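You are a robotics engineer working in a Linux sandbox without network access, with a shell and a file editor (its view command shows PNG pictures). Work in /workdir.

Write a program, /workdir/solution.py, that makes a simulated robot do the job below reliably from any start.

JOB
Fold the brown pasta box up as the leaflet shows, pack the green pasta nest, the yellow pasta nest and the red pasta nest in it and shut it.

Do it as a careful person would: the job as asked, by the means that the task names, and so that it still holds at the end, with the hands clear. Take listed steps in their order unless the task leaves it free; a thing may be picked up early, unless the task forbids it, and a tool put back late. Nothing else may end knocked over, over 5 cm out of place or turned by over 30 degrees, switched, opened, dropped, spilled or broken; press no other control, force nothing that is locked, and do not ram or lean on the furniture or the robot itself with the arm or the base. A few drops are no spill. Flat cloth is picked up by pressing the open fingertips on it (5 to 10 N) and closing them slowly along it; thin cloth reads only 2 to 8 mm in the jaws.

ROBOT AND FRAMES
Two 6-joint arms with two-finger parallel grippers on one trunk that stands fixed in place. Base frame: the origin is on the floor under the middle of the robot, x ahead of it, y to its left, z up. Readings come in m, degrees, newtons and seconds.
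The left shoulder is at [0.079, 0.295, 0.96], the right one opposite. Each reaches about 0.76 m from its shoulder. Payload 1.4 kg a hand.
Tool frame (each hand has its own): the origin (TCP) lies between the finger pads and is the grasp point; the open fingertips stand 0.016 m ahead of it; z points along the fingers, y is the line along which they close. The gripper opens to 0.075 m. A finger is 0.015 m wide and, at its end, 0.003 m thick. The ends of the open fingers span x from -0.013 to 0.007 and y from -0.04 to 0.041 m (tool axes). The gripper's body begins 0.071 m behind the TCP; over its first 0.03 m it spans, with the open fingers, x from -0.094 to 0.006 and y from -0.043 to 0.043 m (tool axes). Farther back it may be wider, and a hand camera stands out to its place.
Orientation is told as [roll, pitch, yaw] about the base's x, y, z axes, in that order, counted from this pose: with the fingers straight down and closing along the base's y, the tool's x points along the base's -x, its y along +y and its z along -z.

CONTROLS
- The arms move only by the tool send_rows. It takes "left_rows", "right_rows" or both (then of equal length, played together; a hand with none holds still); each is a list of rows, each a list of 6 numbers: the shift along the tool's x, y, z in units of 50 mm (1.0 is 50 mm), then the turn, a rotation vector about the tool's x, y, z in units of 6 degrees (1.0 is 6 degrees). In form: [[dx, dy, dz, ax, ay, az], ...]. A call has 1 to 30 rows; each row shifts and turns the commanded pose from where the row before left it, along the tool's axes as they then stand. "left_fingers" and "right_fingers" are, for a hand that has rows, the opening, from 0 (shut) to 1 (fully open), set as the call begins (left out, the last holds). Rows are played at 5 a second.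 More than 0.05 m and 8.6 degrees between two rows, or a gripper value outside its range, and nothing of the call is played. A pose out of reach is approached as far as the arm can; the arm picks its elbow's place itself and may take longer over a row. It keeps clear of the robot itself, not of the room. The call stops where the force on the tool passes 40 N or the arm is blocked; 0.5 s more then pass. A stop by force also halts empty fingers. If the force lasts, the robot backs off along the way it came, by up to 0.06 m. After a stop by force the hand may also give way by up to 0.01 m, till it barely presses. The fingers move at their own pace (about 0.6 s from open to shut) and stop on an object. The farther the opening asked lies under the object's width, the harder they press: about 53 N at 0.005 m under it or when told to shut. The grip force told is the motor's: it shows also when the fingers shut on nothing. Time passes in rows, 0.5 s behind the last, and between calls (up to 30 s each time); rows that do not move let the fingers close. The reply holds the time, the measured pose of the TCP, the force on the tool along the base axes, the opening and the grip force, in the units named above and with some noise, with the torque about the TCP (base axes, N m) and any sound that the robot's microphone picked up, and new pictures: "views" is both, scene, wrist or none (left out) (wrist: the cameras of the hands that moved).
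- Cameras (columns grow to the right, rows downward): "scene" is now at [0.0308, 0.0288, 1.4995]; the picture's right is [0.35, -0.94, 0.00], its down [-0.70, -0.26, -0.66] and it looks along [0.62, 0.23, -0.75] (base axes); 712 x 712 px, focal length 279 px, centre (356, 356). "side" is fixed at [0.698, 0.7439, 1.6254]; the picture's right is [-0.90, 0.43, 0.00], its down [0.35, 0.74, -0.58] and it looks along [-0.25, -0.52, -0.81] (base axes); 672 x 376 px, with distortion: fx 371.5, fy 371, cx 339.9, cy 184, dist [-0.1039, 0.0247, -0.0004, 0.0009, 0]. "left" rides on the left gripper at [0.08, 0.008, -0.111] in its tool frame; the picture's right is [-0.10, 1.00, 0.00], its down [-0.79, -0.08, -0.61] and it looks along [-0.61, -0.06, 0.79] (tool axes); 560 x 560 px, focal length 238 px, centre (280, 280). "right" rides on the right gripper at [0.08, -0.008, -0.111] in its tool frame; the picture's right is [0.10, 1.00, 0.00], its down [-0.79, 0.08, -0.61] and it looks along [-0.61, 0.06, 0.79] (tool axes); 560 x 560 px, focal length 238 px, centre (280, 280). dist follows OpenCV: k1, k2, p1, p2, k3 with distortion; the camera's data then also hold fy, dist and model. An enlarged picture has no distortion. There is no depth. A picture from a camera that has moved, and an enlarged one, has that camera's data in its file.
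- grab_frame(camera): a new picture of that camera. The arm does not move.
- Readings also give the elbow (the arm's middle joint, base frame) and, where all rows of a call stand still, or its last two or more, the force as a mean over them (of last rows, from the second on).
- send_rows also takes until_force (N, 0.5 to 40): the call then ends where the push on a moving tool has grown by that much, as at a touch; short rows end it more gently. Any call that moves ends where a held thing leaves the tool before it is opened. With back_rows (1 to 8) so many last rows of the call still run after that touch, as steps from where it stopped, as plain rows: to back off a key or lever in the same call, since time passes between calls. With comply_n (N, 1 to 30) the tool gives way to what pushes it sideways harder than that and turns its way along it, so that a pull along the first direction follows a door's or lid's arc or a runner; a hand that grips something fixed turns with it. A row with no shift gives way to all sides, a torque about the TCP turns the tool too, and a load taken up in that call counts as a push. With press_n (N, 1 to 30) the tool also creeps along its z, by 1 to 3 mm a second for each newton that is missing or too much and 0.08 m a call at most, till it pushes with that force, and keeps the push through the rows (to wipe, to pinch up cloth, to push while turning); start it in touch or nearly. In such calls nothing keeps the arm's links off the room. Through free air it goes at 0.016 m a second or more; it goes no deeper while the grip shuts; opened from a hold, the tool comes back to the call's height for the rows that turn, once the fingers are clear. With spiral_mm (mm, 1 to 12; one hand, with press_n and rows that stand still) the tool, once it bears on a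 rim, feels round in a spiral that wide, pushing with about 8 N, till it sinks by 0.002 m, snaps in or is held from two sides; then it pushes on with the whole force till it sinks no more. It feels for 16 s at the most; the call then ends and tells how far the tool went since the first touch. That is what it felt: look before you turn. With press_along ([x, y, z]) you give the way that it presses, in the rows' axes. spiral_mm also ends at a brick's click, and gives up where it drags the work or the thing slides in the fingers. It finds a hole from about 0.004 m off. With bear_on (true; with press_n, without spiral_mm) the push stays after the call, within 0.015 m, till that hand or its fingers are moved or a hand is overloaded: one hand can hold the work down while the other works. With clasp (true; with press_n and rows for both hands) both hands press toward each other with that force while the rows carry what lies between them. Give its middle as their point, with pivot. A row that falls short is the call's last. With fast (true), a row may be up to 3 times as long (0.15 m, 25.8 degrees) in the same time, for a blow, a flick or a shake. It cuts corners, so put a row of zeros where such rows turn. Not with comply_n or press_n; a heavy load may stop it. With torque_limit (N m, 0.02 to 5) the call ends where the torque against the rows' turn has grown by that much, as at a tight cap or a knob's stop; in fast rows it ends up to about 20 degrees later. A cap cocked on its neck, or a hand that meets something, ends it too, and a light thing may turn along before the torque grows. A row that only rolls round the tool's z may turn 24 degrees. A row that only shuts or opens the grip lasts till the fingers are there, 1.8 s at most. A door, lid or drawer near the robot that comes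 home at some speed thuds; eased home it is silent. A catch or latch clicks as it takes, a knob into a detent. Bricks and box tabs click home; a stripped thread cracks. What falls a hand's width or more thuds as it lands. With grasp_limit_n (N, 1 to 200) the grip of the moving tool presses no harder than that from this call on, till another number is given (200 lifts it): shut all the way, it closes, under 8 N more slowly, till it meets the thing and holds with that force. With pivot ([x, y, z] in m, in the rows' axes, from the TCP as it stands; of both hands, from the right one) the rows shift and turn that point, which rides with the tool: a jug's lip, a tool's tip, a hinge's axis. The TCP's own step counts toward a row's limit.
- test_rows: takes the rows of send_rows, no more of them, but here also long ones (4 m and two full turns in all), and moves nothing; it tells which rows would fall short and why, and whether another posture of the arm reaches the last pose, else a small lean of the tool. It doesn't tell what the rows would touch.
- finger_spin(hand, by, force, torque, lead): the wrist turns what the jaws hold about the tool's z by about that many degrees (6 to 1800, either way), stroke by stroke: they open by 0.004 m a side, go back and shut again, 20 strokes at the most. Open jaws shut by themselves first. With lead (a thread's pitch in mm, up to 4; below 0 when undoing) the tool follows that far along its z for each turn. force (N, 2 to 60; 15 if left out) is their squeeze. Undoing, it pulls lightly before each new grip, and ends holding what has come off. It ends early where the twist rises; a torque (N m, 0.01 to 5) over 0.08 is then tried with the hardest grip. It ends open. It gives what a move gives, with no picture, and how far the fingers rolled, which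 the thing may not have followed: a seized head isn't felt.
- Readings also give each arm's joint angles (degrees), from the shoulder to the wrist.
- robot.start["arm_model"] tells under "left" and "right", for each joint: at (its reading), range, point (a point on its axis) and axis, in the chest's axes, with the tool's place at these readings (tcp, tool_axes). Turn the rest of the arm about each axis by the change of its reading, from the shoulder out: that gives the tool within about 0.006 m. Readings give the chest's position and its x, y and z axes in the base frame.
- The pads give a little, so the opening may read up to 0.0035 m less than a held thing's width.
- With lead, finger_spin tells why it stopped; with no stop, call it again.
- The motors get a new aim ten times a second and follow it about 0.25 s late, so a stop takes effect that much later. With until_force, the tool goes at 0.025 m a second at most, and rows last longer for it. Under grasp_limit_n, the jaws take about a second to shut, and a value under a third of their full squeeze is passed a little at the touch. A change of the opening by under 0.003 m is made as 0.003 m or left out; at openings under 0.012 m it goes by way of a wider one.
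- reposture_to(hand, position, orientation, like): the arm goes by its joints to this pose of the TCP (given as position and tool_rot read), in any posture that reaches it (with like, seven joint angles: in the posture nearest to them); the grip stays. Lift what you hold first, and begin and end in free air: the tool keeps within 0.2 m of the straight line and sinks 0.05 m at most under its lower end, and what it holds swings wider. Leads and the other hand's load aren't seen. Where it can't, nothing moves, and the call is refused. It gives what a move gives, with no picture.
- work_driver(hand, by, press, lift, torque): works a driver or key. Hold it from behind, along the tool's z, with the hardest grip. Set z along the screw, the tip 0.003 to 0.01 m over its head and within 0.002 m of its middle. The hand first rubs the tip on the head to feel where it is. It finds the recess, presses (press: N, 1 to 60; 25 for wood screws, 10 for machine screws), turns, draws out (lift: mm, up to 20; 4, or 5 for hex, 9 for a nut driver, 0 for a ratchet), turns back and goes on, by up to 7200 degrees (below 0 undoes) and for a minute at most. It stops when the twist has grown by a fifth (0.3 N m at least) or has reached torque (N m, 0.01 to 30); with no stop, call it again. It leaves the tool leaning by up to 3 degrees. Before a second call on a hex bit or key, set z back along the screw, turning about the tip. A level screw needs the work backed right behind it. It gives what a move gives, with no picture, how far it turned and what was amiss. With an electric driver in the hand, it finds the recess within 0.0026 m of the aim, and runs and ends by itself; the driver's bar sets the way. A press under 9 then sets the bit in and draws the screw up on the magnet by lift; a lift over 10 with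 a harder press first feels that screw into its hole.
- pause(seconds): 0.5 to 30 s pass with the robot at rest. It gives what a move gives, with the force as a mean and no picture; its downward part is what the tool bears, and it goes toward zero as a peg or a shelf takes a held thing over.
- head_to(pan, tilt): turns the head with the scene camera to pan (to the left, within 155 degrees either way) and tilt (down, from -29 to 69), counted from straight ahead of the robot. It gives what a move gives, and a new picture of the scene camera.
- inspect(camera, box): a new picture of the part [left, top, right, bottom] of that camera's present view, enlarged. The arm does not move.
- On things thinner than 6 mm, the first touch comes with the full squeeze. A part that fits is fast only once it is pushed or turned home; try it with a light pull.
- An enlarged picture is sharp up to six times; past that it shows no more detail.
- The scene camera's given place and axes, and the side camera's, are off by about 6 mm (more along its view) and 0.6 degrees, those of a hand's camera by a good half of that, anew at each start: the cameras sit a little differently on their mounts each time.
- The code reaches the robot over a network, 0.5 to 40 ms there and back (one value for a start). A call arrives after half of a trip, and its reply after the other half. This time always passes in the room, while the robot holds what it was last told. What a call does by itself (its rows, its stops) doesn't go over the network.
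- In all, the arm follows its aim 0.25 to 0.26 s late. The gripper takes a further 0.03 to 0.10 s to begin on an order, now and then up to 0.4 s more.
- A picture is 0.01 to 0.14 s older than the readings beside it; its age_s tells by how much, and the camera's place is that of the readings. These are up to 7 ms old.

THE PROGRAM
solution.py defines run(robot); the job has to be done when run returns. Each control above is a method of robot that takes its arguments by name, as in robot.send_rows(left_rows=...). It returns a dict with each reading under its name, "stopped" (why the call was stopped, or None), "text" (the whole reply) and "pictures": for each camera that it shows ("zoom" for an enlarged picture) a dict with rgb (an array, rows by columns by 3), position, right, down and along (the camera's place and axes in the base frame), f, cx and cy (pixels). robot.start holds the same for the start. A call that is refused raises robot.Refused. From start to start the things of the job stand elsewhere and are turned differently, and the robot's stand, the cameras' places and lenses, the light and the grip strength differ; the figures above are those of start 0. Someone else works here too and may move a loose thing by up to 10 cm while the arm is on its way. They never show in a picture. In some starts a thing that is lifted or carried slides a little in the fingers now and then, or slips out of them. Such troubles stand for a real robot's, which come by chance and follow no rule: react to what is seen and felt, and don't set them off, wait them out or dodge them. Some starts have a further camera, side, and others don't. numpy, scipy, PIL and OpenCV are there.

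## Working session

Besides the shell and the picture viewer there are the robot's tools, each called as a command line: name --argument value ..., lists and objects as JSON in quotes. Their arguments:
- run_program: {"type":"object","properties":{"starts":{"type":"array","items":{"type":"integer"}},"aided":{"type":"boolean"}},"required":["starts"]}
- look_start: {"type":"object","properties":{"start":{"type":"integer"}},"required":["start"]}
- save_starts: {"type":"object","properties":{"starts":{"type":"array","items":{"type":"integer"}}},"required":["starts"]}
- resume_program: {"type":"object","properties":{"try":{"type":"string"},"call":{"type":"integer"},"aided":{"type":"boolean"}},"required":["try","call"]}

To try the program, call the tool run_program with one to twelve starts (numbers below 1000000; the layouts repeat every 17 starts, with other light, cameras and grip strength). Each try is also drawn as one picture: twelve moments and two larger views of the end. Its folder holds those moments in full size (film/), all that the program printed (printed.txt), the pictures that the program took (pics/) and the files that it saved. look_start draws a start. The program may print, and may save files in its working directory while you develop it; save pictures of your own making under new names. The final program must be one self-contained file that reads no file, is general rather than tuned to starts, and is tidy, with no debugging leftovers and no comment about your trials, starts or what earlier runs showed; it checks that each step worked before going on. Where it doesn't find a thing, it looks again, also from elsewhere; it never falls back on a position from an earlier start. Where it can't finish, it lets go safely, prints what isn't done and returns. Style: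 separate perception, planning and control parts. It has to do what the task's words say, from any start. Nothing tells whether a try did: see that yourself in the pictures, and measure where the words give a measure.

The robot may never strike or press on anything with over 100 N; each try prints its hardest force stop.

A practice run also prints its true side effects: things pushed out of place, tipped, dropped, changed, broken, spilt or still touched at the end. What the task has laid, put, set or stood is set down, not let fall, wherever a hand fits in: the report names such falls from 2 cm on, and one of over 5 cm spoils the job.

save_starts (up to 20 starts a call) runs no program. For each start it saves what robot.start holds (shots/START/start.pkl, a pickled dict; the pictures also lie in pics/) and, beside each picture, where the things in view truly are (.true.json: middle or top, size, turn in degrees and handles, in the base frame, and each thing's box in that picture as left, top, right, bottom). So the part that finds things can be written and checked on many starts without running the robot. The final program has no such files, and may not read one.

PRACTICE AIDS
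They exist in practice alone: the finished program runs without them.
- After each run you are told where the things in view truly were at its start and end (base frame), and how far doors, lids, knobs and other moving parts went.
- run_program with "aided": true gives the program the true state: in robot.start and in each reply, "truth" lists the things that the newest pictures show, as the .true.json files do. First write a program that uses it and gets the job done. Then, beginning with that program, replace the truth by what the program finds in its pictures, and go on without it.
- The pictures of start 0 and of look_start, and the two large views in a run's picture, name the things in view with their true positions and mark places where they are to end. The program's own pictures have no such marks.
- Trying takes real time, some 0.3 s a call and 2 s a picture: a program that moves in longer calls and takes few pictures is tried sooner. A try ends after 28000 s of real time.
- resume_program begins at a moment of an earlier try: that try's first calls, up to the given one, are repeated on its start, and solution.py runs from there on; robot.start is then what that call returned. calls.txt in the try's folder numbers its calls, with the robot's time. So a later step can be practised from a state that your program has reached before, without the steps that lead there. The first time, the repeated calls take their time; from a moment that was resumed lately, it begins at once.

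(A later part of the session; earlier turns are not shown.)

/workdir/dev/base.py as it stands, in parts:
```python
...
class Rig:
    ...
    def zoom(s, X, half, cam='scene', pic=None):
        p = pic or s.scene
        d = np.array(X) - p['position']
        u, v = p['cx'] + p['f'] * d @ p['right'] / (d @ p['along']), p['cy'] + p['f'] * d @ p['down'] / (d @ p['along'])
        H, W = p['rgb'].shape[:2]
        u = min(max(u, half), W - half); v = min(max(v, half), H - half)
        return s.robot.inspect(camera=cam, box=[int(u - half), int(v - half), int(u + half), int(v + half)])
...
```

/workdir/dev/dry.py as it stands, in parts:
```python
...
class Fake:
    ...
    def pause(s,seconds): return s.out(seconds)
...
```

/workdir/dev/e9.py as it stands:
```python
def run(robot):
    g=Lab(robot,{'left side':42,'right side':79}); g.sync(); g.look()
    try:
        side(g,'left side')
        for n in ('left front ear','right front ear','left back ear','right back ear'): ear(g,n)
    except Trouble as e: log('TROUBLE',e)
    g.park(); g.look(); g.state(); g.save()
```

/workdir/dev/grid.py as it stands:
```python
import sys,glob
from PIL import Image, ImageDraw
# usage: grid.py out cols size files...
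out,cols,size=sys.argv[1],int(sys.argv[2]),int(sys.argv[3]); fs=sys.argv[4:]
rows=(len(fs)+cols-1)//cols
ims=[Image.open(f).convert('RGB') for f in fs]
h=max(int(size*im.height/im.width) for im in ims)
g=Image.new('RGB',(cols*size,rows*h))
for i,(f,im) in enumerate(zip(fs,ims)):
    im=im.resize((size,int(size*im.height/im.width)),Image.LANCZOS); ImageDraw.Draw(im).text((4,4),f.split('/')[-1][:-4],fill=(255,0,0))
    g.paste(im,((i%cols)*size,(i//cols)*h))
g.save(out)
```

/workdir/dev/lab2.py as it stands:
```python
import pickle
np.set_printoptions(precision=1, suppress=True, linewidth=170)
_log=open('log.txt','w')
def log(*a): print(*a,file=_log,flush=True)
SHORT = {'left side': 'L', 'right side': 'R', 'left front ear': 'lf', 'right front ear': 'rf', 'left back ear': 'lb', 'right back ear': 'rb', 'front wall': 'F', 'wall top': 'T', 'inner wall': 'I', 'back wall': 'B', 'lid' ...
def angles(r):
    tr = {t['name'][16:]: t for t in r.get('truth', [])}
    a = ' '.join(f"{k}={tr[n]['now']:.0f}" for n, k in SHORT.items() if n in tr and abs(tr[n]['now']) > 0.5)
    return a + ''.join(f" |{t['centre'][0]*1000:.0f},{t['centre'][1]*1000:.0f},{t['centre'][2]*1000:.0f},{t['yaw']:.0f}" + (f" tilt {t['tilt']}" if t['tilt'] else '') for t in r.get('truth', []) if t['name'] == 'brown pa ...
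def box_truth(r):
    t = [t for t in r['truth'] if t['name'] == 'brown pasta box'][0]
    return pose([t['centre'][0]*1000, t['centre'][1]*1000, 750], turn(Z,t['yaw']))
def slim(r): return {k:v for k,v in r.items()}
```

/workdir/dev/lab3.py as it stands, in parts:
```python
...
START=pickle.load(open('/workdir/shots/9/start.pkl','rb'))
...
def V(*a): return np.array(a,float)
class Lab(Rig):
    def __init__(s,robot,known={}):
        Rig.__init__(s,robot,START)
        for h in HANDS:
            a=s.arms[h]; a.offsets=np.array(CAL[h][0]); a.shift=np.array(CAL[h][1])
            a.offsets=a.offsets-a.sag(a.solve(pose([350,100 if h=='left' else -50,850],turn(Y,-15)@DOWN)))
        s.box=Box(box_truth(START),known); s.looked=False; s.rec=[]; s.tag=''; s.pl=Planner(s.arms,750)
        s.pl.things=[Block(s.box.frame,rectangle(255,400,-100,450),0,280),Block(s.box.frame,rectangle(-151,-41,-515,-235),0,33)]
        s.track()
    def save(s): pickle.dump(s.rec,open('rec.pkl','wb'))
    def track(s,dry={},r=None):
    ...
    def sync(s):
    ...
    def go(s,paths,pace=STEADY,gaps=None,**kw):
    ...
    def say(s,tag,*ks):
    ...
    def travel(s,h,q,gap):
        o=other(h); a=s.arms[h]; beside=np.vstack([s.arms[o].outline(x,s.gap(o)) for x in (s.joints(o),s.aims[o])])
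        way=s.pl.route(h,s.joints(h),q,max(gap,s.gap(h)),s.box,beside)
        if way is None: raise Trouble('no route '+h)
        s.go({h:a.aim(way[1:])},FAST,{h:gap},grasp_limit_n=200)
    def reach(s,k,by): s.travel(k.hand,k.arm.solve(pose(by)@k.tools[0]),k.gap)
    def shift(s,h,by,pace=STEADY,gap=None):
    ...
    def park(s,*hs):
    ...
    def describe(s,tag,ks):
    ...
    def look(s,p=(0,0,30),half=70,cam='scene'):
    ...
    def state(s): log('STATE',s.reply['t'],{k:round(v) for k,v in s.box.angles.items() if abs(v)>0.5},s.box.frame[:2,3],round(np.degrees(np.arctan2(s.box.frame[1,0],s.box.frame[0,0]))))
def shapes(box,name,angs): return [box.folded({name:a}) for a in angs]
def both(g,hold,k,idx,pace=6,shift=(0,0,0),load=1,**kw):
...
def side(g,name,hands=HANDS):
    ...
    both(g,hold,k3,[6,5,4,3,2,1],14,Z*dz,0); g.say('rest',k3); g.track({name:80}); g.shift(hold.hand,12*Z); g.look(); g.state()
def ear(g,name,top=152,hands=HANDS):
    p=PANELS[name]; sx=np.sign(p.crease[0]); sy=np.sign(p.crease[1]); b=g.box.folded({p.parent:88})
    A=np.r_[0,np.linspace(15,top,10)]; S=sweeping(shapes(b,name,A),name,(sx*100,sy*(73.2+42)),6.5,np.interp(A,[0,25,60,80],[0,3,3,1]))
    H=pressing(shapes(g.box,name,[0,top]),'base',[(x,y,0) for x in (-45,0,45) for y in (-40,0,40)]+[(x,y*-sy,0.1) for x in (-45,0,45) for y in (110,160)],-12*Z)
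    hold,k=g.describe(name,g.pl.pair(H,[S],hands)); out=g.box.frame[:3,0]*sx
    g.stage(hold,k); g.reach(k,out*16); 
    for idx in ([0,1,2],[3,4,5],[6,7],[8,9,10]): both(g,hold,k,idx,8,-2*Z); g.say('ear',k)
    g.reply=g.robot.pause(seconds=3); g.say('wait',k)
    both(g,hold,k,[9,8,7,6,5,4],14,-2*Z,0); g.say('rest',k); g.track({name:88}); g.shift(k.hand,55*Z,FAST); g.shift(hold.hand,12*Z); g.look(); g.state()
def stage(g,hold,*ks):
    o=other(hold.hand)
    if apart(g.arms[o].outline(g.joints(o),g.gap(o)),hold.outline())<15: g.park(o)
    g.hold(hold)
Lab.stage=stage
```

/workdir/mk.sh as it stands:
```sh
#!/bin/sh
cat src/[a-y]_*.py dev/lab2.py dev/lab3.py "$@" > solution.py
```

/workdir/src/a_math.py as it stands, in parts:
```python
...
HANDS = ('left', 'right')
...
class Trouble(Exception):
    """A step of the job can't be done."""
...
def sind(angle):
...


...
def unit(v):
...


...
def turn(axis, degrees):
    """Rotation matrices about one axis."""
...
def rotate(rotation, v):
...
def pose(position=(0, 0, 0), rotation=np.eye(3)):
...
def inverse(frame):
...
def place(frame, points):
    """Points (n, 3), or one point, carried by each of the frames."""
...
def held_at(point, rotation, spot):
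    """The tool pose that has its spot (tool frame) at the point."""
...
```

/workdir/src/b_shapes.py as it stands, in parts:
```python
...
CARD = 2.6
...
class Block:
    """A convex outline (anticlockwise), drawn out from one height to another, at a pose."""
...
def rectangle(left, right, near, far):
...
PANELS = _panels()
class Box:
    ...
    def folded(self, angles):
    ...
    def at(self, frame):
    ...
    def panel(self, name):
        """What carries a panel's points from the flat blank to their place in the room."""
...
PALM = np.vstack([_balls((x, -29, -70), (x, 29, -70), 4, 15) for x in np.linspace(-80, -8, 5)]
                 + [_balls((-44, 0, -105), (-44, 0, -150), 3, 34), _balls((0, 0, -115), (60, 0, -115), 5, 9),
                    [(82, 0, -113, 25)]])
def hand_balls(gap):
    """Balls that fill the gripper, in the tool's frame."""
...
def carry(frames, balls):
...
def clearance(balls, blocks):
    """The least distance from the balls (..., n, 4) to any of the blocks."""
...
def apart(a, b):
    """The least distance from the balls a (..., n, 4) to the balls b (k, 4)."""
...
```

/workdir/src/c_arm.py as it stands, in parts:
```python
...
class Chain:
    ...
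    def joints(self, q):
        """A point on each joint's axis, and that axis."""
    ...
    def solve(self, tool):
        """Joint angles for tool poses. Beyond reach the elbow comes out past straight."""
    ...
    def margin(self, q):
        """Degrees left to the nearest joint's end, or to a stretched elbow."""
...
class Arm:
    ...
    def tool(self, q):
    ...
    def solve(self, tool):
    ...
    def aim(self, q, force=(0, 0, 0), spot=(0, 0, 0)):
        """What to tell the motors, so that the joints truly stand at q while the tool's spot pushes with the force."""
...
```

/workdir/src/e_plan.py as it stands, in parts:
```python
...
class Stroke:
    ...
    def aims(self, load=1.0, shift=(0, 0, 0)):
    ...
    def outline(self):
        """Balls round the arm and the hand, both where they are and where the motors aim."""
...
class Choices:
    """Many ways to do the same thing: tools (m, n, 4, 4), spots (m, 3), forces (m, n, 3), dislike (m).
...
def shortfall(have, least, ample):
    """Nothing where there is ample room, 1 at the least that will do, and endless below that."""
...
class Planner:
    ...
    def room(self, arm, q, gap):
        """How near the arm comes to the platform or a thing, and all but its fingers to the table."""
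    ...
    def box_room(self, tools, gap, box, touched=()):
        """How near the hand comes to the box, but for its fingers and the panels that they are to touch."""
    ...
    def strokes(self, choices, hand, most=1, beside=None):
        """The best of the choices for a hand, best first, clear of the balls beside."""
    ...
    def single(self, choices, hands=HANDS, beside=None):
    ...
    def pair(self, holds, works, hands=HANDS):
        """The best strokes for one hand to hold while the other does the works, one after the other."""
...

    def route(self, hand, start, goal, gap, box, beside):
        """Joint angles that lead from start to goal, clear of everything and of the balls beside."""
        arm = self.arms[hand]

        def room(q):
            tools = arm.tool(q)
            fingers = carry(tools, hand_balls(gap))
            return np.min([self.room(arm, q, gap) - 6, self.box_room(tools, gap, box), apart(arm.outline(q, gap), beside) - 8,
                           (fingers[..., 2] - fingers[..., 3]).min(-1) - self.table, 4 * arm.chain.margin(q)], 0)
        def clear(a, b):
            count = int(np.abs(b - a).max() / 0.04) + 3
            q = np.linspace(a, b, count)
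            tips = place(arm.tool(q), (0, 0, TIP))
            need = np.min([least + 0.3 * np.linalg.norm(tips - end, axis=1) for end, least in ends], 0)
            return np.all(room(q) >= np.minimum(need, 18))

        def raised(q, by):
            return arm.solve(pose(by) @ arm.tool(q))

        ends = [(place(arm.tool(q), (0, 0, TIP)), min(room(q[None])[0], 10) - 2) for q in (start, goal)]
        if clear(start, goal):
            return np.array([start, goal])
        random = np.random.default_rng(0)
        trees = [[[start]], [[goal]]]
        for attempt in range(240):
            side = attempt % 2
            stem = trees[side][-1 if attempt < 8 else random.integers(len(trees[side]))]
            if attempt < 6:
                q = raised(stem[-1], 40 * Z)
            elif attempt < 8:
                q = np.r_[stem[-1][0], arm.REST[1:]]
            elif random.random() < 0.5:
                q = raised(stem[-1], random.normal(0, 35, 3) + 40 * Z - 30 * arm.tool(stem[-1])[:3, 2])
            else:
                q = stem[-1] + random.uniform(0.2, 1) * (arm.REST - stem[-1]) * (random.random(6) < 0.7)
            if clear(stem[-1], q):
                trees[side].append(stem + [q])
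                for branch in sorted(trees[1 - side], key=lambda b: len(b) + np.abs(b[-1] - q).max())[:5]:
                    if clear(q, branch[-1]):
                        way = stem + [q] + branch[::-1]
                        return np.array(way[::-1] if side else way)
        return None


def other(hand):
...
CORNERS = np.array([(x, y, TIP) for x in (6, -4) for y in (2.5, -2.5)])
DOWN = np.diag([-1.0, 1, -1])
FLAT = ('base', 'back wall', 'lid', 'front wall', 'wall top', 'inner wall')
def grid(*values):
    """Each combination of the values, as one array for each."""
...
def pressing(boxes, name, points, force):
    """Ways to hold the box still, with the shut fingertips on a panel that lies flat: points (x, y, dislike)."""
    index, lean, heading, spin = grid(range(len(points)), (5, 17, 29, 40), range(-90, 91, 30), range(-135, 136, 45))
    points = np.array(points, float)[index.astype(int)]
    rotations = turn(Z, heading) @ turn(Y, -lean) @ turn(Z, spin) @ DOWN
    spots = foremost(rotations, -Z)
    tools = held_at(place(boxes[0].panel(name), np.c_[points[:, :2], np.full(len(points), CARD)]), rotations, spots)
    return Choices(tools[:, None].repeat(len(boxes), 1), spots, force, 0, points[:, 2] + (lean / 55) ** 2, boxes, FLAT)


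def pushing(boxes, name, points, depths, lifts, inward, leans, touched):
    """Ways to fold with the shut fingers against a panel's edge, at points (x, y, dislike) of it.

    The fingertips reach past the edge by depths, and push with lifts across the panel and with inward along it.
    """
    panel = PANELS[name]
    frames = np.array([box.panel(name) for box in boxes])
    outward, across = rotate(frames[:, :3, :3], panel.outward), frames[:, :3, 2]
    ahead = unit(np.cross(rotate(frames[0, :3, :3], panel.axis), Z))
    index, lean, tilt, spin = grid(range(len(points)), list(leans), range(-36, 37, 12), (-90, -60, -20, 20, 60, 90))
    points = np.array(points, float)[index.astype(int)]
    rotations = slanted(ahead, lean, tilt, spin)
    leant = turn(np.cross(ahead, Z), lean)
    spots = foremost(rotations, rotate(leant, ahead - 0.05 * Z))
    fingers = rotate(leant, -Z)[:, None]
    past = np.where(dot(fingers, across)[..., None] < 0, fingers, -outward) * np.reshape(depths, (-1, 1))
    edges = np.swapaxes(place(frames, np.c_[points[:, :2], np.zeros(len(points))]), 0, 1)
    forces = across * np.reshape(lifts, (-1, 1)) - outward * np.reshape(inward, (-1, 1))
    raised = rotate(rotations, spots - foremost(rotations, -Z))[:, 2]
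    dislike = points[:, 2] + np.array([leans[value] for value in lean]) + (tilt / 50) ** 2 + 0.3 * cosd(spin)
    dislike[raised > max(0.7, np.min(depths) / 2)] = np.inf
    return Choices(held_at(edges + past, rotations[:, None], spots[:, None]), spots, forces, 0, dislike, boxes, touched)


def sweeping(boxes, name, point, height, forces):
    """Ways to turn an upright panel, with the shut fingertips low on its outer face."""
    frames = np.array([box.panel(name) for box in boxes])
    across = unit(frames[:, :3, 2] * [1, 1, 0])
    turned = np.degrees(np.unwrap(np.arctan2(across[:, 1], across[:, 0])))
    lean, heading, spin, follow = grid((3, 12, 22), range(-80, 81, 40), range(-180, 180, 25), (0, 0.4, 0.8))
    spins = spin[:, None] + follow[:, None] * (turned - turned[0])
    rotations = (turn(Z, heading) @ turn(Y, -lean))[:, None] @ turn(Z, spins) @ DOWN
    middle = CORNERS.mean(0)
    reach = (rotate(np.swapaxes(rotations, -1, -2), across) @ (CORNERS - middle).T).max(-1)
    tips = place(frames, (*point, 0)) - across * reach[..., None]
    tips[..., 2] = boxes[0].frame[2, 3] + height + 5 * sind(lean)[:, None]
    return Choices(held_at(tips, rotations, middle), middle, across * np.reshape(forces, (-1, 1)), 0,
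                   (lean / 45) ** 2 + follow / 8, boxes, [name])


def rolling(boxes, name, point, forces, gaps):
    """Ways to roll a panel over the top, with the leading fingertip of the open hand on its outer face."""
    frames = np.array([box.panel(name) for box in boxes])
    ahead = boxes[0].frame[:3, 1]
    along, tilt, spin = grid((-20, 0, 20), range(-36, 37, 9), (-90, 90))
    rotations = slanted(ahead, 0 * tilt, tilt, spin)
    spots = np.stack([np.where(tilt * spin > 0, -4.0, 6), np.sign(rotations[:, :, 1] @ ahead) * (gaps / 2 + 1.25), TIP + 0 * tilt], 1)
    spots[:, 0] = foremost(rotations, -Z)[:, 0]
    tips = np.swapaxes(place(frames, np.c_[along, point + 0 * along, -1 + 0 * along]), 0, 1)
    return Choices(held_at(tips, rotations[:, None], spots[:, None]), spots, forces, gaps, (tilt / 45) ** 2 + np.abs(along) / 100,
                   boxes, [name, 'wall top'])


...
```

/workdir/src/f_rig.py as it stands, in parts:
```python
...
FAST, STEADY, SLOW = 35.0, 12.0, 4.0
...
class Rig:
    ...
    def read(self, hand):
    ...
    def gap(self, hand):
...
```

```bash
cd /workdir && ls runs/002_start3/pics runs/003_start3/pics runs/022_start9/pics | head -40; cat /tmp/load.py; ./mk.sh dev/e9.py && time python3 dev/dry.py rest; cut -c1-200 /tmp/log.txt | tail -8
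```

```text
runs/002_start3/pics:
000_left.json
000_left.png
000_right.json
000_right.png
000_scene.json
000_scene.png
000_side.json
000_side.png
001_scene.json
001_scene.png
002_scene.json
002_scene.png
003_zoom.json
003_zoom.png
004_zoom.json
004_zoom.png
005_zoom.json
005_zoom.png
006_zoom.json
006_zoom.png
007_zoom.json
007_zoom.png
008_scene.json
008_scene.png
009_zoom.json
009_zoom.png
010_zoom.json
010_zoom.png
011_zoom.json
011_zoom.png

runs/003_start3/pics:
000_left.json
000_left.png
000_right.json
000_right.png
000_scene.json
000_scene.png
000_side.json
import pickle,time,os,glob,sys
os.chdir('/tmp')
for f in sorted(glob.glob('/workdir/src/[a-y]_*.py'))+['/workdir/dev/lab2.py']: exec(compile(open(f).read(),f,'exec'))
last: STATE 30.4 {'right side': 79, 'left side': 80} [392. 69.] 45
dry t 30.4
PLAN left side right 0.29 at [-129.   -0.   13.] z [ 14.   0. -99.] x [  0. 100.   0.]
hold l p=22.1,68.6,-16.6 F=0,0,0/0 g=0  |392,69,751,45
set r p=-52.7,-4.0,21.1 F=-0,-0,0/0 g=0  |392,69,751,45
wait r p=-52.7,-4.0,21.1 F=-0,-0,0/0 g=0  |392,69,751,45
rest r p=-121.3,0.0,20.4 F=-0,-0,0/0 g=0  |392,69,751,45
STATE 22.399999999999995 {'right side': 79, 'left side': 80} [392.  69.] 45
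TROUBLE no plan left front ear
STATE 30.4 {'right side': 79, 'left side': 80} [392.  69.] 45
real	0m3.791s
user	0m3.573s
sys	0m0.266s
```

```bash
cd /workdir && python3 -c "
from PIL import Image
import glob
for f in sorted(glob.glob('runs/002_start3/pics/*zoom.png')): print(f, Image.open(f).size)
"; python3 dev/grid.py /tmp/leaf.png 3 500 runs/002_start3/pics/003_zoom.png runs/002_start3/pics/004_zoom.png runs/002_start3/pics/005_zoom.png runs/002_start3/pics/006_zoom.png runs/002_start3/pics/007_zoom.png runs/002_start3/pics/009_zoom.png
```

```text
runs/002_start3/pics/003_zoom.png (712, 712)
runs/002_start3/pics/004_zoom.png (712, 712)
runs/002_start3/pics/005_zoom.png (712, 712)
runs/002_start3/pics/006_zoom.png (712, 712)
runs/002_start3/pics/007_zoom.png (712, 712)
runs/002_start3/pics/009_zoom.png (712, 712)
runs/002_start3/pics/010_zoom.png (712, 712)
runs/002_start3/pics/011_zoom.png (712, 712)
```

View /tmp/leaf.png

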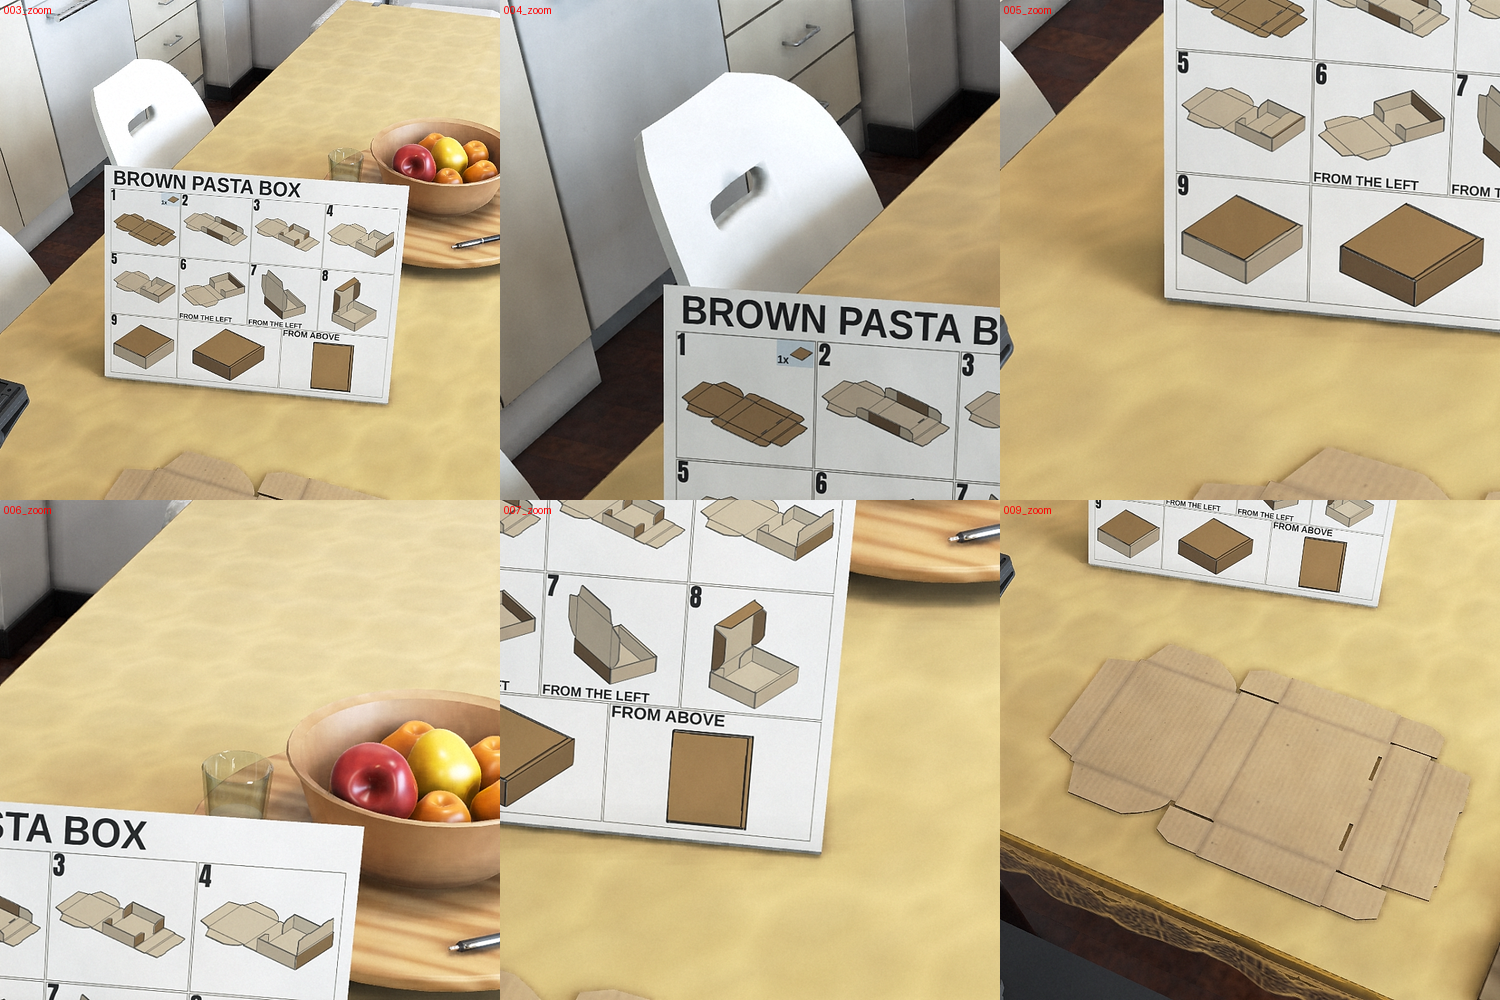

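```bash
cd /workdir && cat > /tmp/load.py <<'E'
import pickle,time,os,glob,sys
os.chdir('/tmp')
for f in sorted(glob.glob('/workdir/src/[a-y]_*.py'))+['/workdir/dev/lab2.py','/workdir/dev/lab3.py']: exec(compile(open(f).read(),f,'exec'))
DRY=True
class _R: start=START
def lab(known={}): return Lab(_R,known)
E
cat > /tmp/t1.py <<'E'
exec(open('/tmp/load.py').read())
g=lab({'left side':80,'right side':79})
for name in ('left front ear','right front ear','left back ear','right back ear'):
    top=152
    p=PANELS[name]; sx=np.sign(p.crease[0]); sy=np.sign(p.crease[1]); b=g.box.folded({p.parent:88})
    A=np.r_[0,np.linspace(15,top,10)]; S=sweeping(shapes(b,name,A),name,(sx*100,sy*(73.2+42)),6.5,np.interp(A,[0,25,60,80],[0,3,3,1]))
    print(name,len(S.tools))
    for step in (0,3,6,10):
        blocks=S.boxes[step].blocks(); fingers=carry(S.tools[:,step],hand_balls(0)[:-len(PALM)])
        print(step,{n:round(clearance(fingers,[bl]).max(),1) for n,bl in blocks.items() if clearance(fingers,[bl]).max()<8}, place(inverse(g.box.frame)@S.tools[0,step],S.spots[0]))
    for h in HANDS:
        q=g.arms[h].solve(S.tools); print(h,(g.arms[h].chain.margin(q).min(1)>4).sum(), [round(s.cost,2) for s in g.pl.strokes(S,h,3)])
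E
python3 /tmp/t1.py
```

```text
left front ear 675
0 {'front wall': np.float64(7.7), 'left front ear': np.float64(0.8)} [ -98.  -115.2    6.8]
3 {'front wall': np.float64(5.1), 'left front ear': np.float64(0.8)} [ -66.5 -107.4    6.8]
6 {'base': np.float64(5.9), 'front wall': np.float64(5.3), 'left front ear': np.float64(0.7)} [-49.7 -79.2   6.8]
10 {'base': np.float64(5.1), 'left front ear': np.float64(0.4)} [-68.2 -38.2   6.8]
left 154 []
right 317 []
right front ear 675
0 {'front wall': np.float64(7.4), 'right front ear': np.float64(0.6)} [  98.  -115.2    6.8]
3 {'front wall': np.float64(5.1), 'right front ear': np.float64(-1.1)} [  65.2 -106.     6.8]
6 {'base': np.float64(5.9), 'front wall': np.float64(5.4), 'right front ear': np.float64(0.7)} [ 49.7 -79.2   6.8]
10 {'base': np.float64(5.1), 'right front ear': np.float64(0.8)} [ 66.  -39.3   6.8]
left 83 []
right 13 []
left back ear 675
0 {'back wall': np.float64(7.9), 'left back ear': np.float64(0.8)} [-98.  115.2   6.8]
3 {'back wall': np.float64(5.1), 'left back ear': np.float64(0.8)} [-65.2 106.    6.8]
6 {'base': np.float64(6.3), 'back wall': np.float64(5.2), 'left back ear': np.float64(0.8)} [-49.7  79.2   6.8]
10 {'base': np.float64(5.1), 'left back ear': np.float64(0.8)} [-66.   39.3   6.8]
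left 316 []
right 303 []
right back ear 675
0 {'back wall': np.float64(7.7), 'right back ear': np.float64(0.6)} [ 98.  115.2   6.8]
3 {'back wall': np.float64(5.1), 'right back ear': np.float64(0.8)} [ 66.5 107.4   6.8]
6 {'base': np.float64(6.3), 'back wall': np.float64(5.1), 'right back ear': np.float64(0.8)} [49.7 79.2  6.8]
10 {'base': np.float64(5.1), 'right back ear': np.float64(0.8)} [68.2 38.2  6.8]
left 314 []
right 11 []
```

```bash
cd /workdir && cat > /tmp/t1.py <<'E'
exec(open('/tmp/load.py').read())
g=lab({'left side':80,'right side':79})
for name in ('left front ear','right front ear','left back ear','right back ear'):
    top=152
    p=PANELS[name]; sx=np.sign(p.crease[0]); sy=np.sign(p.crease[1]); b=g.box.folded({p.parent:88})
    A=np.r_[0,np.linspace(15,top,10)]; S=sweeping(shapes(b,name,A),name,(sx*100,sy*(73.2+42)),6.5,np.interp(A,[0,25,60,80],[0,3,3,1]))
    lean, heading, spin, follow = grid((3, 12, 22), range(-80, 81, 40), range(-180, 180, 25), (0, 0.4, 0.8))
    br=np.array([g.pl.box_room(S.tools[:,s],0,S.boxes[s],S.touched) for s in range(11)]).T
    for h in HANDS:
        q=g.arms[h].solve(S.tools); m=g.arms[h].chain.margin(q).min(1)
        ok=np.where(m>4)[0]
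        if not len(ok): continue
        i=ok[np.argmax(br[ok].min(1))]
        print(name,h,lean[i],heading[i],spin[i],follow[i],'m',round(m[i]),br[i].round(0),'room',g.pl.room(g.arms[h],q[i],0).min().round())
    i=np.argmax(br.min(1)); print('   any',lean[i],heading[i],spin[i],follow[i],br[i].round(0))
E
python3 /tmp/t1.py
```

```text
left front ear left 3.0 -40.0 -105.0 0.8 m 13 [ 3.  1. -0. -2. -3. -3. -4. -4. -3. -3. -2.] room 30.0
left front ear right 12.0 80.0 -130.0 0.4 m 45 [3. 4. 4. 4. 4. 4. 5. 5. 4. 4. 0.] room 31.0
   any 3.0 40.0 -155.0 0.8 [5. 4. 4. 4. 4. 4. 4. 4. 4. 4. 4.]
right front ear left 22.0 0.0 -105.0 0.0 m 44 [-5. -2. -1. -1.  1. -6. -4. -1. -2.  5.  5.] room 49.0
right front ear right 22.0 40.0 -80.0 0.0 m 22 [-0. -3. -4. -5. -5. -4.  5.  5.  5.  5.  5.] room 32.0
   any 3.0 -40.0 70.0 0.8 [3. 3. 2. 2. 3. 2. 2. 3. 4. 4. 4.]
left back ear left 22.0 -40.0 95.0 0.0 m 21 [-3. -1. -2.  1.  5.  5.  5.  5.  5.  5.  5.] room -28.0
left back ear right 22.0 -40.0 -130.0 0.4 m 8 [4. 4. 4. 4. 4. 4. 4. 4. 4. 4. 4.] room -38.0
   any 3.0 80.0 120.0 0.8 [5. 4. 4. 4. 4. 4. 4. 4. 4. 4. 4.]
right back ear left 22.0 -40.0 -55.0 0.0 m 37 [-2. -3. -2. -2. -1. -0.  1.  4.  4.  4.  4.] room 73.0
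right back ear right 22.0 40.0 120.0 0.0 m 15 [-1.  0. -2. -5. -1.  1.  4.  4.  4.  4.  4.] room 31.0
   any 3.0 -80.0 145.0 0.8 [5. 4. 4. 4. 4. 4. 4. 4. 4. 4. 4.]
```

```bash
cd /workdir && python3 - <<'E'
import re
s=open('src/e_plan.py').read()
a=s.index('def sweeping('); b=s.index('def rolling(')
s=s[:a]+'''def sweeping(boxes, name, point, height, forces, slack):
    """Ways to turn an upright panel, with the shut fingertips low on its outer face.

    Higher up, the fingers may stand out toward the panel by slack at the most.
    """
    frames = np.array([box.panel(name) for box in boxes])
    across = unit(frames[:, :3, 2] * [1, 1, 0])
    turned = np.degrees(np.unwrap(np.arctan2(across[:, 1], across[:, 0])))
    lean, heading, spin, follow = grid((4, 14, 24), range(-180, 180, 30), range(-180, 180, 30), (0, 0.5, 1))
    spins = spin[:, None] + follow[:, None] * (turned - turned[0])
    rotations = (turn(Z, heading) @ turn(Y, -lean))[:, None] @ turn(Z, spins) @ DOWN
    middle = CORNERS.mean(0)
    ways = rotate(np.swapaxes(rotations, -1, -2), across)
    low = (ways @ (CORNERS - middle).T).max(-1)
    high = (ways @ (KNUCKLES - middle).T).max(-1)
    tips = place(frames, (*point, 0)) - across * np.maximum(low, high)[..., None]
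    tips[..., 2] = boxes[0].frame[2, 3] + height + 5 * sind(lean)[:, None]
    dislike = (lean / 45) ** 2 + follow / 8 + shortfall(slack - (high - low).max(1), 0, slack + 3)
    return Choices(held_at(tips, rotations, middle), middle, across * np.reshape(forces, (-1, 1)), 0, dislike, boxes, [name])


'''+s[b:]
s=s.replace("DOWN = np.diag","KNUCKLES = np.array([(x, y, -24.0) for x in (6, -48) for y in (12, -12)])\nDOWN = np.diag")
open('src/e_plan.py','w').write(s)
s=open('dev/lab3.py').read()
a=s.index('def ear('); b=s.index('def stage(')
s=s[:a]+'''def ear(g,name,top=152,hands=HANDS):
    p=PANELS[name]; sx=np.sign(p.crease[0]); sy=np.sign(p.crease[1]); b=g.box.folded({p.parent:88}); pt=(sx*100,sy*(73.2+42))
    A=np.linspace(0,80,7); S1=sweeping(shapes(b,name,A),name,pt,6.5,np.interp(A,[0,25,60,80],[0,3,3,1]),3)
    A=np.linspace(45,top,9); S2=sweeping(shapes(b,name,A),name,pt,6.5,np.interp(A,[45,80],[0,1]),7)
    H=pressing(shapes(g.box,name,[0,top]),'base',[(x,y,0) for x in (-45,0,45) for y in (-40,0,40)]+[(x,y*-sy,0.1) for x in (-45,0,45) for y in (110,160)],-12*Z)
    hold,k,k2=g.describe(name,g.pl.pair(H,[S1,S2],hands)); out=g.box.frame[:3,0]*sx
    g.stage(hold,k); g.reach(k,out*16)
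    for idx in ([0,1,2],[3,4],[5,6]): both(g,hold,k,idx,8,-2*Z); g.say('ear',k)
    both(g,hold,k,[5,4,3,2],14,-2*Z,0); g.say('rest',k); g.track({name:42})
    g.reach(k2,-10*unit(k2.forces[1]))
    for idx in ([0,1,2,3,4],[5,6],[7,8]): both(g,hold,k2,idx,8,-2*Z); g.say('ear',k2)
    g.reply=g.robot.pause(seconds=3); g.say('wait',k2)
    both(g,hold,k2,[7,6,5,4,3,2],14,-2*Z,0); g.say('rest',k2); g.track({name:88}); g.shift(k.hand,55*Z,FAST); g.shift(hold.hand,12*Z); g.look(); g.state()
'''+s[b:]
open('dev/lab3.py','w').write(s)
E
./mk.sh dev/e9.py && time python3 dev/dry.py rest; grep -a 'PLAN\|TROU\|STATE' /tmp/log.txt | cut -c1-200
```

```text
last: STATE 57.79999999999999 {'right side': 79, 'left side': 80, 'left front ear': 88} [392. 69.] 45
dry t 57.79999999999999
PLAN left side left 0.16 at [20. 45.  3.] z [ -8. -28. -96.] x [-51.  84. -21.]
PLAN left side right 0.00 at [-139.   -0.   -0.] z [   0.    0. -100.] x [   0. -100.    0.]
PLAN left side right 0.08 at [-138.   -0.    1.] z [ 27.  21. -94.] x [-6. 98. 20.]
PLAN left side right 0.29 at [-129.   -0.   13.] z [ 14.   0. -99.] x [  0. 100.   0.]
STATE 22.399999999999995 {'right side': 79, 'left side': 80} [392.  69.] 45
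PLAN left front ear left 0.01 at [-0. 40.  3.] z [  -2.   -8. -100.] x [-97.  26.  -0.]
PLAN left front ear right 0.87 at [ -96. -115.    9.] z [ 39.  11. -91.] x [22. 95. 20.]
PLAN left front ear right 1.23 at [ -66. -107.    8.] z [  6.  23. -97.] x [-71.  69.  12.]
STATE 49.79999999999999 {'right side': 79, 'left side': 80, 'left front ear': 88} [392.  69.] 45
TROUBLE no plan right front ear
STATE 57.79999999999999 {'right side': 79, 'left side': 80, 'left front ear': 88} [392.  69.] 45
real	0m3.896s
user	0m3.762s
sys	0m0.200s
```

```bash
cd /workdir && python3 - <<'E'
s=open('src/e_plan.py').read()
old=s[s.index("    tools = held_at(place(boxes[0].panel(name), np.c_[points[:, :2], np.full(len(points), CARD)])"):s.index("def pushing(")]
new='''    tips = place(np.array([box.panel(name) for box in boxes]), np.c_[points[:, :2], np.full(len(points), CARD)])
    tools = held_at(np.swapaxes(tips, 0, 1), rotations[:, None], spots[:, None])
    return Choices(tools, spots, force, 0, points[:, 2] + (lean / 55) ** 2, boxes, FLAT)


'''
s=s.replace(old,new); open('src/e_plan.py','w').write(s)
open('dev/lab3.py','a').write('''def slide(g,to,hands=HANDS):
    by=V(*to,750)-g.box.frame[:3,3]; boxes=[g.box.at(pose(by*t)@g.box.frame) for t in np.linspace(0,1,5)]
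    k=g.describe('slide',[g.pl.single(pressing(boxes,'base',[(x,y,np.hypot(x,y-30)/100) for x in (-30,0,30) for y in (-30,0,30)],-12*Z+3.5*unit(by)),hands)])[0]
    o=other(k.hand)
    if apart(g.arms[o].outline(g.joints(o),g.gap(o)),k.outline())<15: g.park(o)
    g.reach(k,10*Z); g.go({k.hand:[k.aims(0)[0],k.arm.aim(k.joints[0],-12*Z,k.spot)]},8); g.go({k.hand:k.aims()},STEADY); g.say('slid',k)
    g.go({k.hand:k.arm.aim(k.joints[-1],-8*Z,k.spot)}); g.shift(k.hand,12*Z)
    if DRY: g.box=boxes[-1]
    g.look(); g.state()
''')
open('dev/e9.py','w').write('''def run(robot):
    g=Lab(robot,{'left side':42,'right side':79}); g.sync(); g.look()
    try:
        side(g,'left side')
        ear(g,'left front ear')
        slide(g,(345,130))
        ear(g,'right front ear')
        ear(g,'right back ear')
        slide(g,(430,60))
        ear(g,'left back ear')
    except Trouble as e: log('TROUBLE',e)
    g.park(); g.look(); g.state(); g.save()
''')
E
./mk.sh dev/e9.py && time python3 dev/dry.py rest; grep -a 'PLAN\|TROU\|STATE' /tmp/log.txt | tail -n +6| cut -c1-200
```

```text
last: STATE 79.19999999999999 {'right side': 79, 'left side': 80, 'left front ear': 88} [345. 130.] 45
dry t 79.19999999999999
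PLAN left front ear left 0.01 at [-0. 40.  3.] z [  -2.   -8. -100.] x [-97.  26.  -0.]
PLAN left front ear right 0.87 at [ -96. -115.    9.] z [ 39.  11. -91.] x [22. 95. 20.]
PLAN left front ear right 1.23 at [ -66. -107.    8.] z [  6.  23. -97.] x [-71.  69.  12.]
STATE 49.79999999999999 {'right side': 79, 'left side': 80, 'left front ear': 88} [392.  69.] 45
PLAN slide left 0.01 at [-0. 30.  3.] z [  -6.   -6. -100.] x [100.  -0.  -6.]
STATE 60.29999999999999 {'right side': 79, 'left side': 80, 'left front ear': 88} [345. 130.] 45
PLAN right front ear right 1.05 at [-45.  40.   3.] z [ 34.  34. -87.] x [  6. -94. -34.]
PLAN right front ear left 1.55 at [  99. -115.    7.] z [  -5.    5. -100.] x [-97. -26.   3.]
PLAN right front ear left 1.31 at [  67. -107.    7.] z [   5.    5. -100.] x [-71.  71.  -0.]
TROUBLE no route left
STATE 79.19999999999999 {'right side': 79, 'left side': 80, 'left front ear': 88} [345. 130.] 45
real	0m8.789s
user	0m8.438s
sys	0m0.324s
```

```bash
cd /workdir && ls runs | tail -3 && cat dev/e9.py && grep -a 'PLAN\|TROU\|STATE' /tmp/log.txt | tail -n 8 | cut -c1-200
```

```text
020_start9
021_start9
022_start9
def run(robot):
    g=Lab(robot,{'left side':42,'right side':79}); g.sync(); g.look()
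    try:
        side(g,'left side')
        ear(g,'left front ear')
        slide(g,(345,130))
        ear(g,'right front ear')
        ear(g,'right back ear')
        slide(g,(430,60))
        ear(g,'left back ear')
    except Trouble as e: log('TROUBLE',e)
    g.park(); g.look(); g.state(); g.save()
STATE 49.79999999999999 {'right side': 79, 'left side': 80, 'left front ear': 88} [392.  69.] 45
PLAN slide left 0.01 at [-0. 30.  3.] z [  -6.   -6. -100.] x [100.  -0.  -6.]
STATE 60.29999999999999 {'right side': 79, 'left side': 80, 'left front ear': 88} [345. 130.] 45
PLAN right front ear right 1.05 at [-45.  40.   3.] z [ 34.  34. -87.] x [  6. -94. -34.]
PLAN right front ear left 1.55 at [  99. -115.    7.] z [  -5.    5. -100.] x [-97. -26.   3.]
PLAN right front ear left 1.31 at [  67. -107.    7.] z [   5.    5. -100.] x [-71.  71.  -0.]
TROUBLE no route left
STATE 79.19999999999999 {'right side': 79, 'left side': 80, 'left front ear': 88} [345. 130.] 45
```

```bash
cd /workdir && python3 - <<'E'
s=open('dev/lab3.py').read()
s=s.replace("        if way is None: raise Trouble('no route '+h)","""        if way is None:
            for x in (s.joints(h),q): log('ROUTE',s.pl.room(a,x[None],gap),s.pl.box_room(a.tool(x[None]),gap,s.box),apart(a.outline(x[None],gap),beside),a.chain.margin(x),np.degrees(x))
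            raise Trouble('no route '+h)""")
open('dev/lab3.py','w').write(s)
E
./mk.sh dev/e9.py && time python3 dev/dry.py rest; tail -n 9 /tmp/log.txt | cut -c1-200
```

```text
last: STATE 79.19999999999999 {'right side': 79, 'left side': 80, 'left front ear': 88} [345. 130.] 45
dry t 79.19999999999999
STATE 60.29999999999999 {'right side': 79, 'left side': 80, 'left front ear': 88} [345. 130.] 45
PLAN right front ear right 1.05 at [-45.  40.   3.] z [ 34.  34. -87.] x [  6. -94. -34.]
PLAN right front ear left 1.55 at [  99. -115.    7.] z [  -5.    5. -100.] x [-97. -26.   3.]
PLAN right front ear left 1.31 at [  67. -107.    7.] z [   5.    5. -100.] x [-71.  71.  -0.]
hold r p=-73.0,32.1,-18.6 F=-0,-0,0/0 g=0  |392,69,751,45
ROUTE [84.] [277.4] [216.8] 14.028716994324016 [-50. -30. 108.  74.  90.   0.]
ROUTE [8.7] [8.8] [65.5] 14.214851368439554 [14.8 72.9 37.2 73.8 89.  74.8]
TROUBLE no route left
STATE 79.19999999999999 {'right side': 79, 'left side': 80, 'left front ear': 88} [345. 130.] 45
real	0m8.324s
user	0m8.042s
sys	0m0.296s
```

```bash
cd /workdir && python3 - <<'E'
s=open('src/e_plan.py').read()
s=s.replace("""            need = np.min([least + 0.3 * np.linalg.norm(tips - end, axis=1) for end, least in ends], 0)
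            return np.all(room(q) >= np.minimum(need, 18))""","""            need = np.min([least + wide / 60 * np.linalg.norm(tips - end, axis=1) for end, least in ends], 0)
            return np.all(room(q) >= np.minimum(need, wide))""")
s=s.replace("def route(self, hand, start, goal, gap, box, beside):","def route(self, hand, start, goal, gap, box, beside, wide=18):")
s=s.replace("""                        return np.array(way[::-1] if side else way)
        return None""","""                        return np.array(way[::-1] if side else way)
        return self.route(hand, start, goal, gap, box, beside, wide / 2) if wide > 5 else None""")
s=s.replace("for attempt in range(240):","for attempt in range(120):")
open('src/e_plan.py','w').write(s)
s=open('dev/lab3.py').read()
s=s.replace("Block(s.box.frame,rectangle(255,400,-100,450),0,280)","Block(s.box.frame@pose((255,0,0),turn(Y,12)),rectangle(0,150,-100,450),0,280)")
open('dev/lab3.py','w').write(s)
E
./mk.sh dev/e9.py && time python3 dev/dry.py rest; grep -a 'PLAN\|TROU\|STATE\|ROUTE' /tmp/log.txt | tail -n +11| cut -c1-200
```

```text
last: STATE 160.3 {'right side': 79, 'right front ear': 88, 'right back ear': 88, 'left side': 80, 'left f
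dry t 160.3
STATE 59.49999999999999 {'right side': 79, 'left side': 80, 'left front ear': 88} [345. 130.] 45
PLAN right front ear right 1.05 at [-45.  40.   3.] z [ 34.  34. -87.] x [  6. -94. -34.]
PLAN right front ear left 1.50 at [  99. -115.    7.] z [  -5.    5. -100.] x [-97. -26.   3.]
PLAN right front ear left 1.31 at [  67. -107.    7.] z [   5.    5. -100.] x [-71.  71.  -0.]
STATE 103.30000000000004 {'right side': 79, 'right front ear': 88, 'left side': 80, 'left front ear': 88} [345. 130.] 45
PLAN right back ear right 0.11 at [ -45. -110.    3.] z [  -6.   -6. -100.] x [-71.  71.  -0.]
PLAN right back ear left 0.92 at [ 99. 115.   9.] z [-11. -39. -91.] x [-97.  26.  -0.]
PLAN right back ear left 1.81 at [ 67. 107.   9.] z [ 29. -29. -91.] x [-71. -71.  -0.]
STATE 135.80000000000004 {'right side': 79, 'right front ear': 88, 'right back ear': 88, 'left side': 80, 'left front ear': 88} [345. 130.] 45
PLAN slide left 0.01 at [-0. 30.  3.] z [  -6.   -6. -100.] x [100.  -0.  -6.]
STATE 153.90000000000003 {'right side': 79, 'right front ear': 88, 'right back ear': 88, 'left side': 80, 'left front ear': 88} [430.  60.] 45
TROUBLE no plan left back ear
STATE 160.3 {'right side': 79, 'right front ear': 88, 'right back ear': 88, 'left side': 80, 'left front ear': 88} [430.  60.] 45
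real	0m6.827s
user	0m6.788s
sys	0m0.233s
```

```bash
cd /workdir && cat > /tmp/t2.py <<'E'
exec(open('/tmp/load.py').read())
g=lab({'left side':80,'right side':79}); g.pl.things=[]
top=152
def gen(box,name):
    p=PANELS[name]; sx=np.sign(p.crease[0]); sy=np.sign(p.crease[1]); b=box.folded({p.parent:88}); pt=(sx*100,sy*(73.2+42))
    A=np.linspace(0,80,7); S1=sweeping(shapes(b,name,A),name,pt,6.5,np.interp(A,[0,25,60,80],[0,3,3,1]),3)
    A=np.linspace(45,top,9); S2=sweeping(shapes(b,name,A),name,pt,6.5,np.interp(A,[45,80],[0,1]),7)
    return S1,S2
t=time.time()
for name in ('left back ear','right front ear'):
    print(name)
    for y in (250,170,90,10):
        row=''
        for x in (300,360,420,480):
            S=gen(g.box.at(pose((x,y,750),turn(Z,45))),name)
            row+=' | '+' '.join('/'.join((lambda r:f'{r[0].cost:.1f}' if r else ' - ')(g.pl.strokes(s,h,1)) for s in S) for h in HANDS)
        print(y,row)
print(time.time()-t)
E
python3 /tmp/t2.py
```

```text
left back ear
250  |  - / -   - / -  |  - / -   - / -  |  - /1.2  - / -  | 1.8/1.2  - /2.0
170  |  - / -   - / -  |  - / -   - / -  |  - /1.2  - / -  | 0.8/1.2 1.0/ - 
90  |  - / -   - / -  |  - / -   - /2.4 |  - /2.2  - /1.4 | 0.8/1.8 0.8/1.7
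10  |  - / -   - / -  |  - / -   - /2.5 | 3.7/ -   - /1.2 | 0.8/ -  0.8/1.2
right front ear
250  | 1.0/1.1  - / -  | 1.5/1.1  - / -  |  - / -   - /1.9 |  - / -   - /1.6
170  | 1.1/1.1  - /1.7 | 1.6/1.3 1.1/ -  |  - / -  2.5/ -  | 1.9/ -   - /1.2
90  | 1.2/1.3  - /1.1 |  - /1.6  - /1.8 |  - / -  1.0/ -  | 1.3/ -  2.3/2.8
10  | 2.0/1.5  - /1.1 |  - / -   - /1.1 | 1.3/ -   - / -  | 1.2/3.0 2.1/ - 
4.244840621948242
```

```bash
cd /workdir && sed -i 's/KNUCKLES = np.array(\[(x, y, -24.0) for x in (6, -48) for y in (12, -12)\])/KNUCKLES = np.array([(x, y, -12.0) for x in (6, -34) for y in (7, -7)])/' src/e_plan.py && sed -i 's/name,pt,6.5,np.interp(A,\[0,25,60,80\],\[0,3,3,1\]),3)/name,pt,16,np.interp(A,[0,25,60,80],[0,3,3,1]),4)/; s/name,pt,6.5,np.interp(A,\[45,80\],\[0,1\]),7)/name,pt,19,np.interp(A,[45,80],[0,1]),10)/' /tmp/t2.py dev/lab3.py && sed -i 's/lean, heading, spin, follow = grid((4, 14, 24), range(-180, 180, 30), range(-180, 180, 30), (0, 0.5, 1))/lean, heading, spin, follow = grid((4, 14, 24), range(-180, 180, 40), range(-180, 180, 20), (0, 0.5, 1))/; s/shortfall(slack - (high - low).max(1), 0, slack + 3)/shortfall(slack - (high - low).max(1), 0, slack) \/ 2/' src/e_plan.py && python3 /tmp/t2.py
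```

```text
left back ear
250  |  - / -   - / -  |  - / -   - / -  | 1.4/0.1  - / -  | 1.1/0.1  - /0.3
170  |  - / -   - / -  |  - / -   - /1.0 | 0.8/0.2  - /0.7 | 0.4/0.2 0.2/1.1
90  |  - / -   - / -  |  - / -   - /0.6 | 0.3/0.4 1.4/0.0 | 0.1/0.2 0.1/0.1
10  |  - / -   - / -  |  - / -   - /0.7 | 0.3/ -   - /0.0 | 0.1/0.6 0.1/0.0
right front ear
250  | 0.1/0.0  - / -  | 0.1/0.0 0.7/0.6 |  - /0.2  - /0.1 |  - / -   - /0.1
170  | 0.1/0.0  - /0.3 | 0.1/0.0 0.5/1.0 |  - /0.3 0.7/0.6 | 1.0/ -   - /0.1
90  | 0.1/0.0  - /0.0 | 0.4/0.2  - /0.3 |  - /0.7 0.5/0.7 | 0.3/ -  0.3/0.6
10  | 0.3/0.1 0.4/0.0 |  - /0.6  - /0.0 | 0.4/ -   - /0.4 | 0.2/ -  0.5/1.5
5.645792484283447
```

```bash
cd /workdir && cat > dev/e9.py <<'E'
def run(robot):
    g=Lab(robot,{'left side':42,'right side':79}); g.sync(); g.look()
    try:
        side(g,'left side')
        ear(g,'left front ear')
        slide(g,(345,130))
        ear(g,'right front ear')
        ear(g,'right back ear')
        slide(g,(445,75))
        ear(g,'left back ear')
    except Trouble as e: log('TROUBLE',e)
    g.park(); g.look(); g.state(); g.save()
E
./mk.sh dev/e9.py && time python3 dev/dry.py rest; grep -a 'PLAN\|TROU\|ROUTE' /tmp/log.txt | tail -n +5| cut -c1-200
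```

```text
last: STATE 199.70000000000005 {'right side': 79, 'right front ear': 88, 'right back ear': 88, 'left side'
dry t 199.70000000000005
PLAN left front ear left 0.09 at [45. 40.  3.] z [  -2.   -8. -100.] x [-50.  86.  -6.]
PLAN left front ear right 0.10 at [ -97. -115.   17.] z [ 23.   6. -97.] x [24. 96. 12.]
PLAN left front ear right 0.04 at [ -69. -109.   19.] z [  -5.    5. -100.] x [26. 97.  3.]
PLAN slide left 0.01 at [-0. 30.  3.] z [  -6.   -6. -100.] x [100.  -0.  -6.]
PLAN right front ear right 0.40 at [-45.  -0.   3.] z [ 47.  13. -87.] x [-41. -84. -34.]
PLAN right front ear left 0.15 at [  99. -115.   16.] z [  -7.    1. -100.] x [-96. -26.   7.]
PLAN right front ear left 0.04 at [  67. -108.   19.] z [  -5.    5. -100.] x [57. 82.  1.]
PLAN right back ear right 0.11 at [ -45. -110.    3.] z [  -6.   -6. -100.] x [-71.  71.  -0.]
PLAN right back ear left 0.09 at [ 99. 115.  16.] z [  -6.   -4. -100.] x [-96. -26.   7.]
PLAN right back ear left 0.40 at [ 70. 111.  21.] z [ 37. -17. -91.] x [-78. -59. -20.]
PLAN slide left 0.01 at [-0. 30.  3.] z [  -6.   -6. -100.] x [100.  -0.  -6.]
PLAN left back ear right 0.11 at [ -45. -160.    3.] z [   8.    2. -100.] x [-50. -87.  -6.]
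PLAN left back ear left 0.16 at [-99. 115.  17.] z [ 10. -22. -97.] x [82. 57. -4.]
PLAN left back ear left 0.43 at [-70. 111.  20.] z [ -6. -23. -97.] x [-81. -55.  19.]
real	0m11.972s
user	0m11.664s
sys	0m0.279s
```

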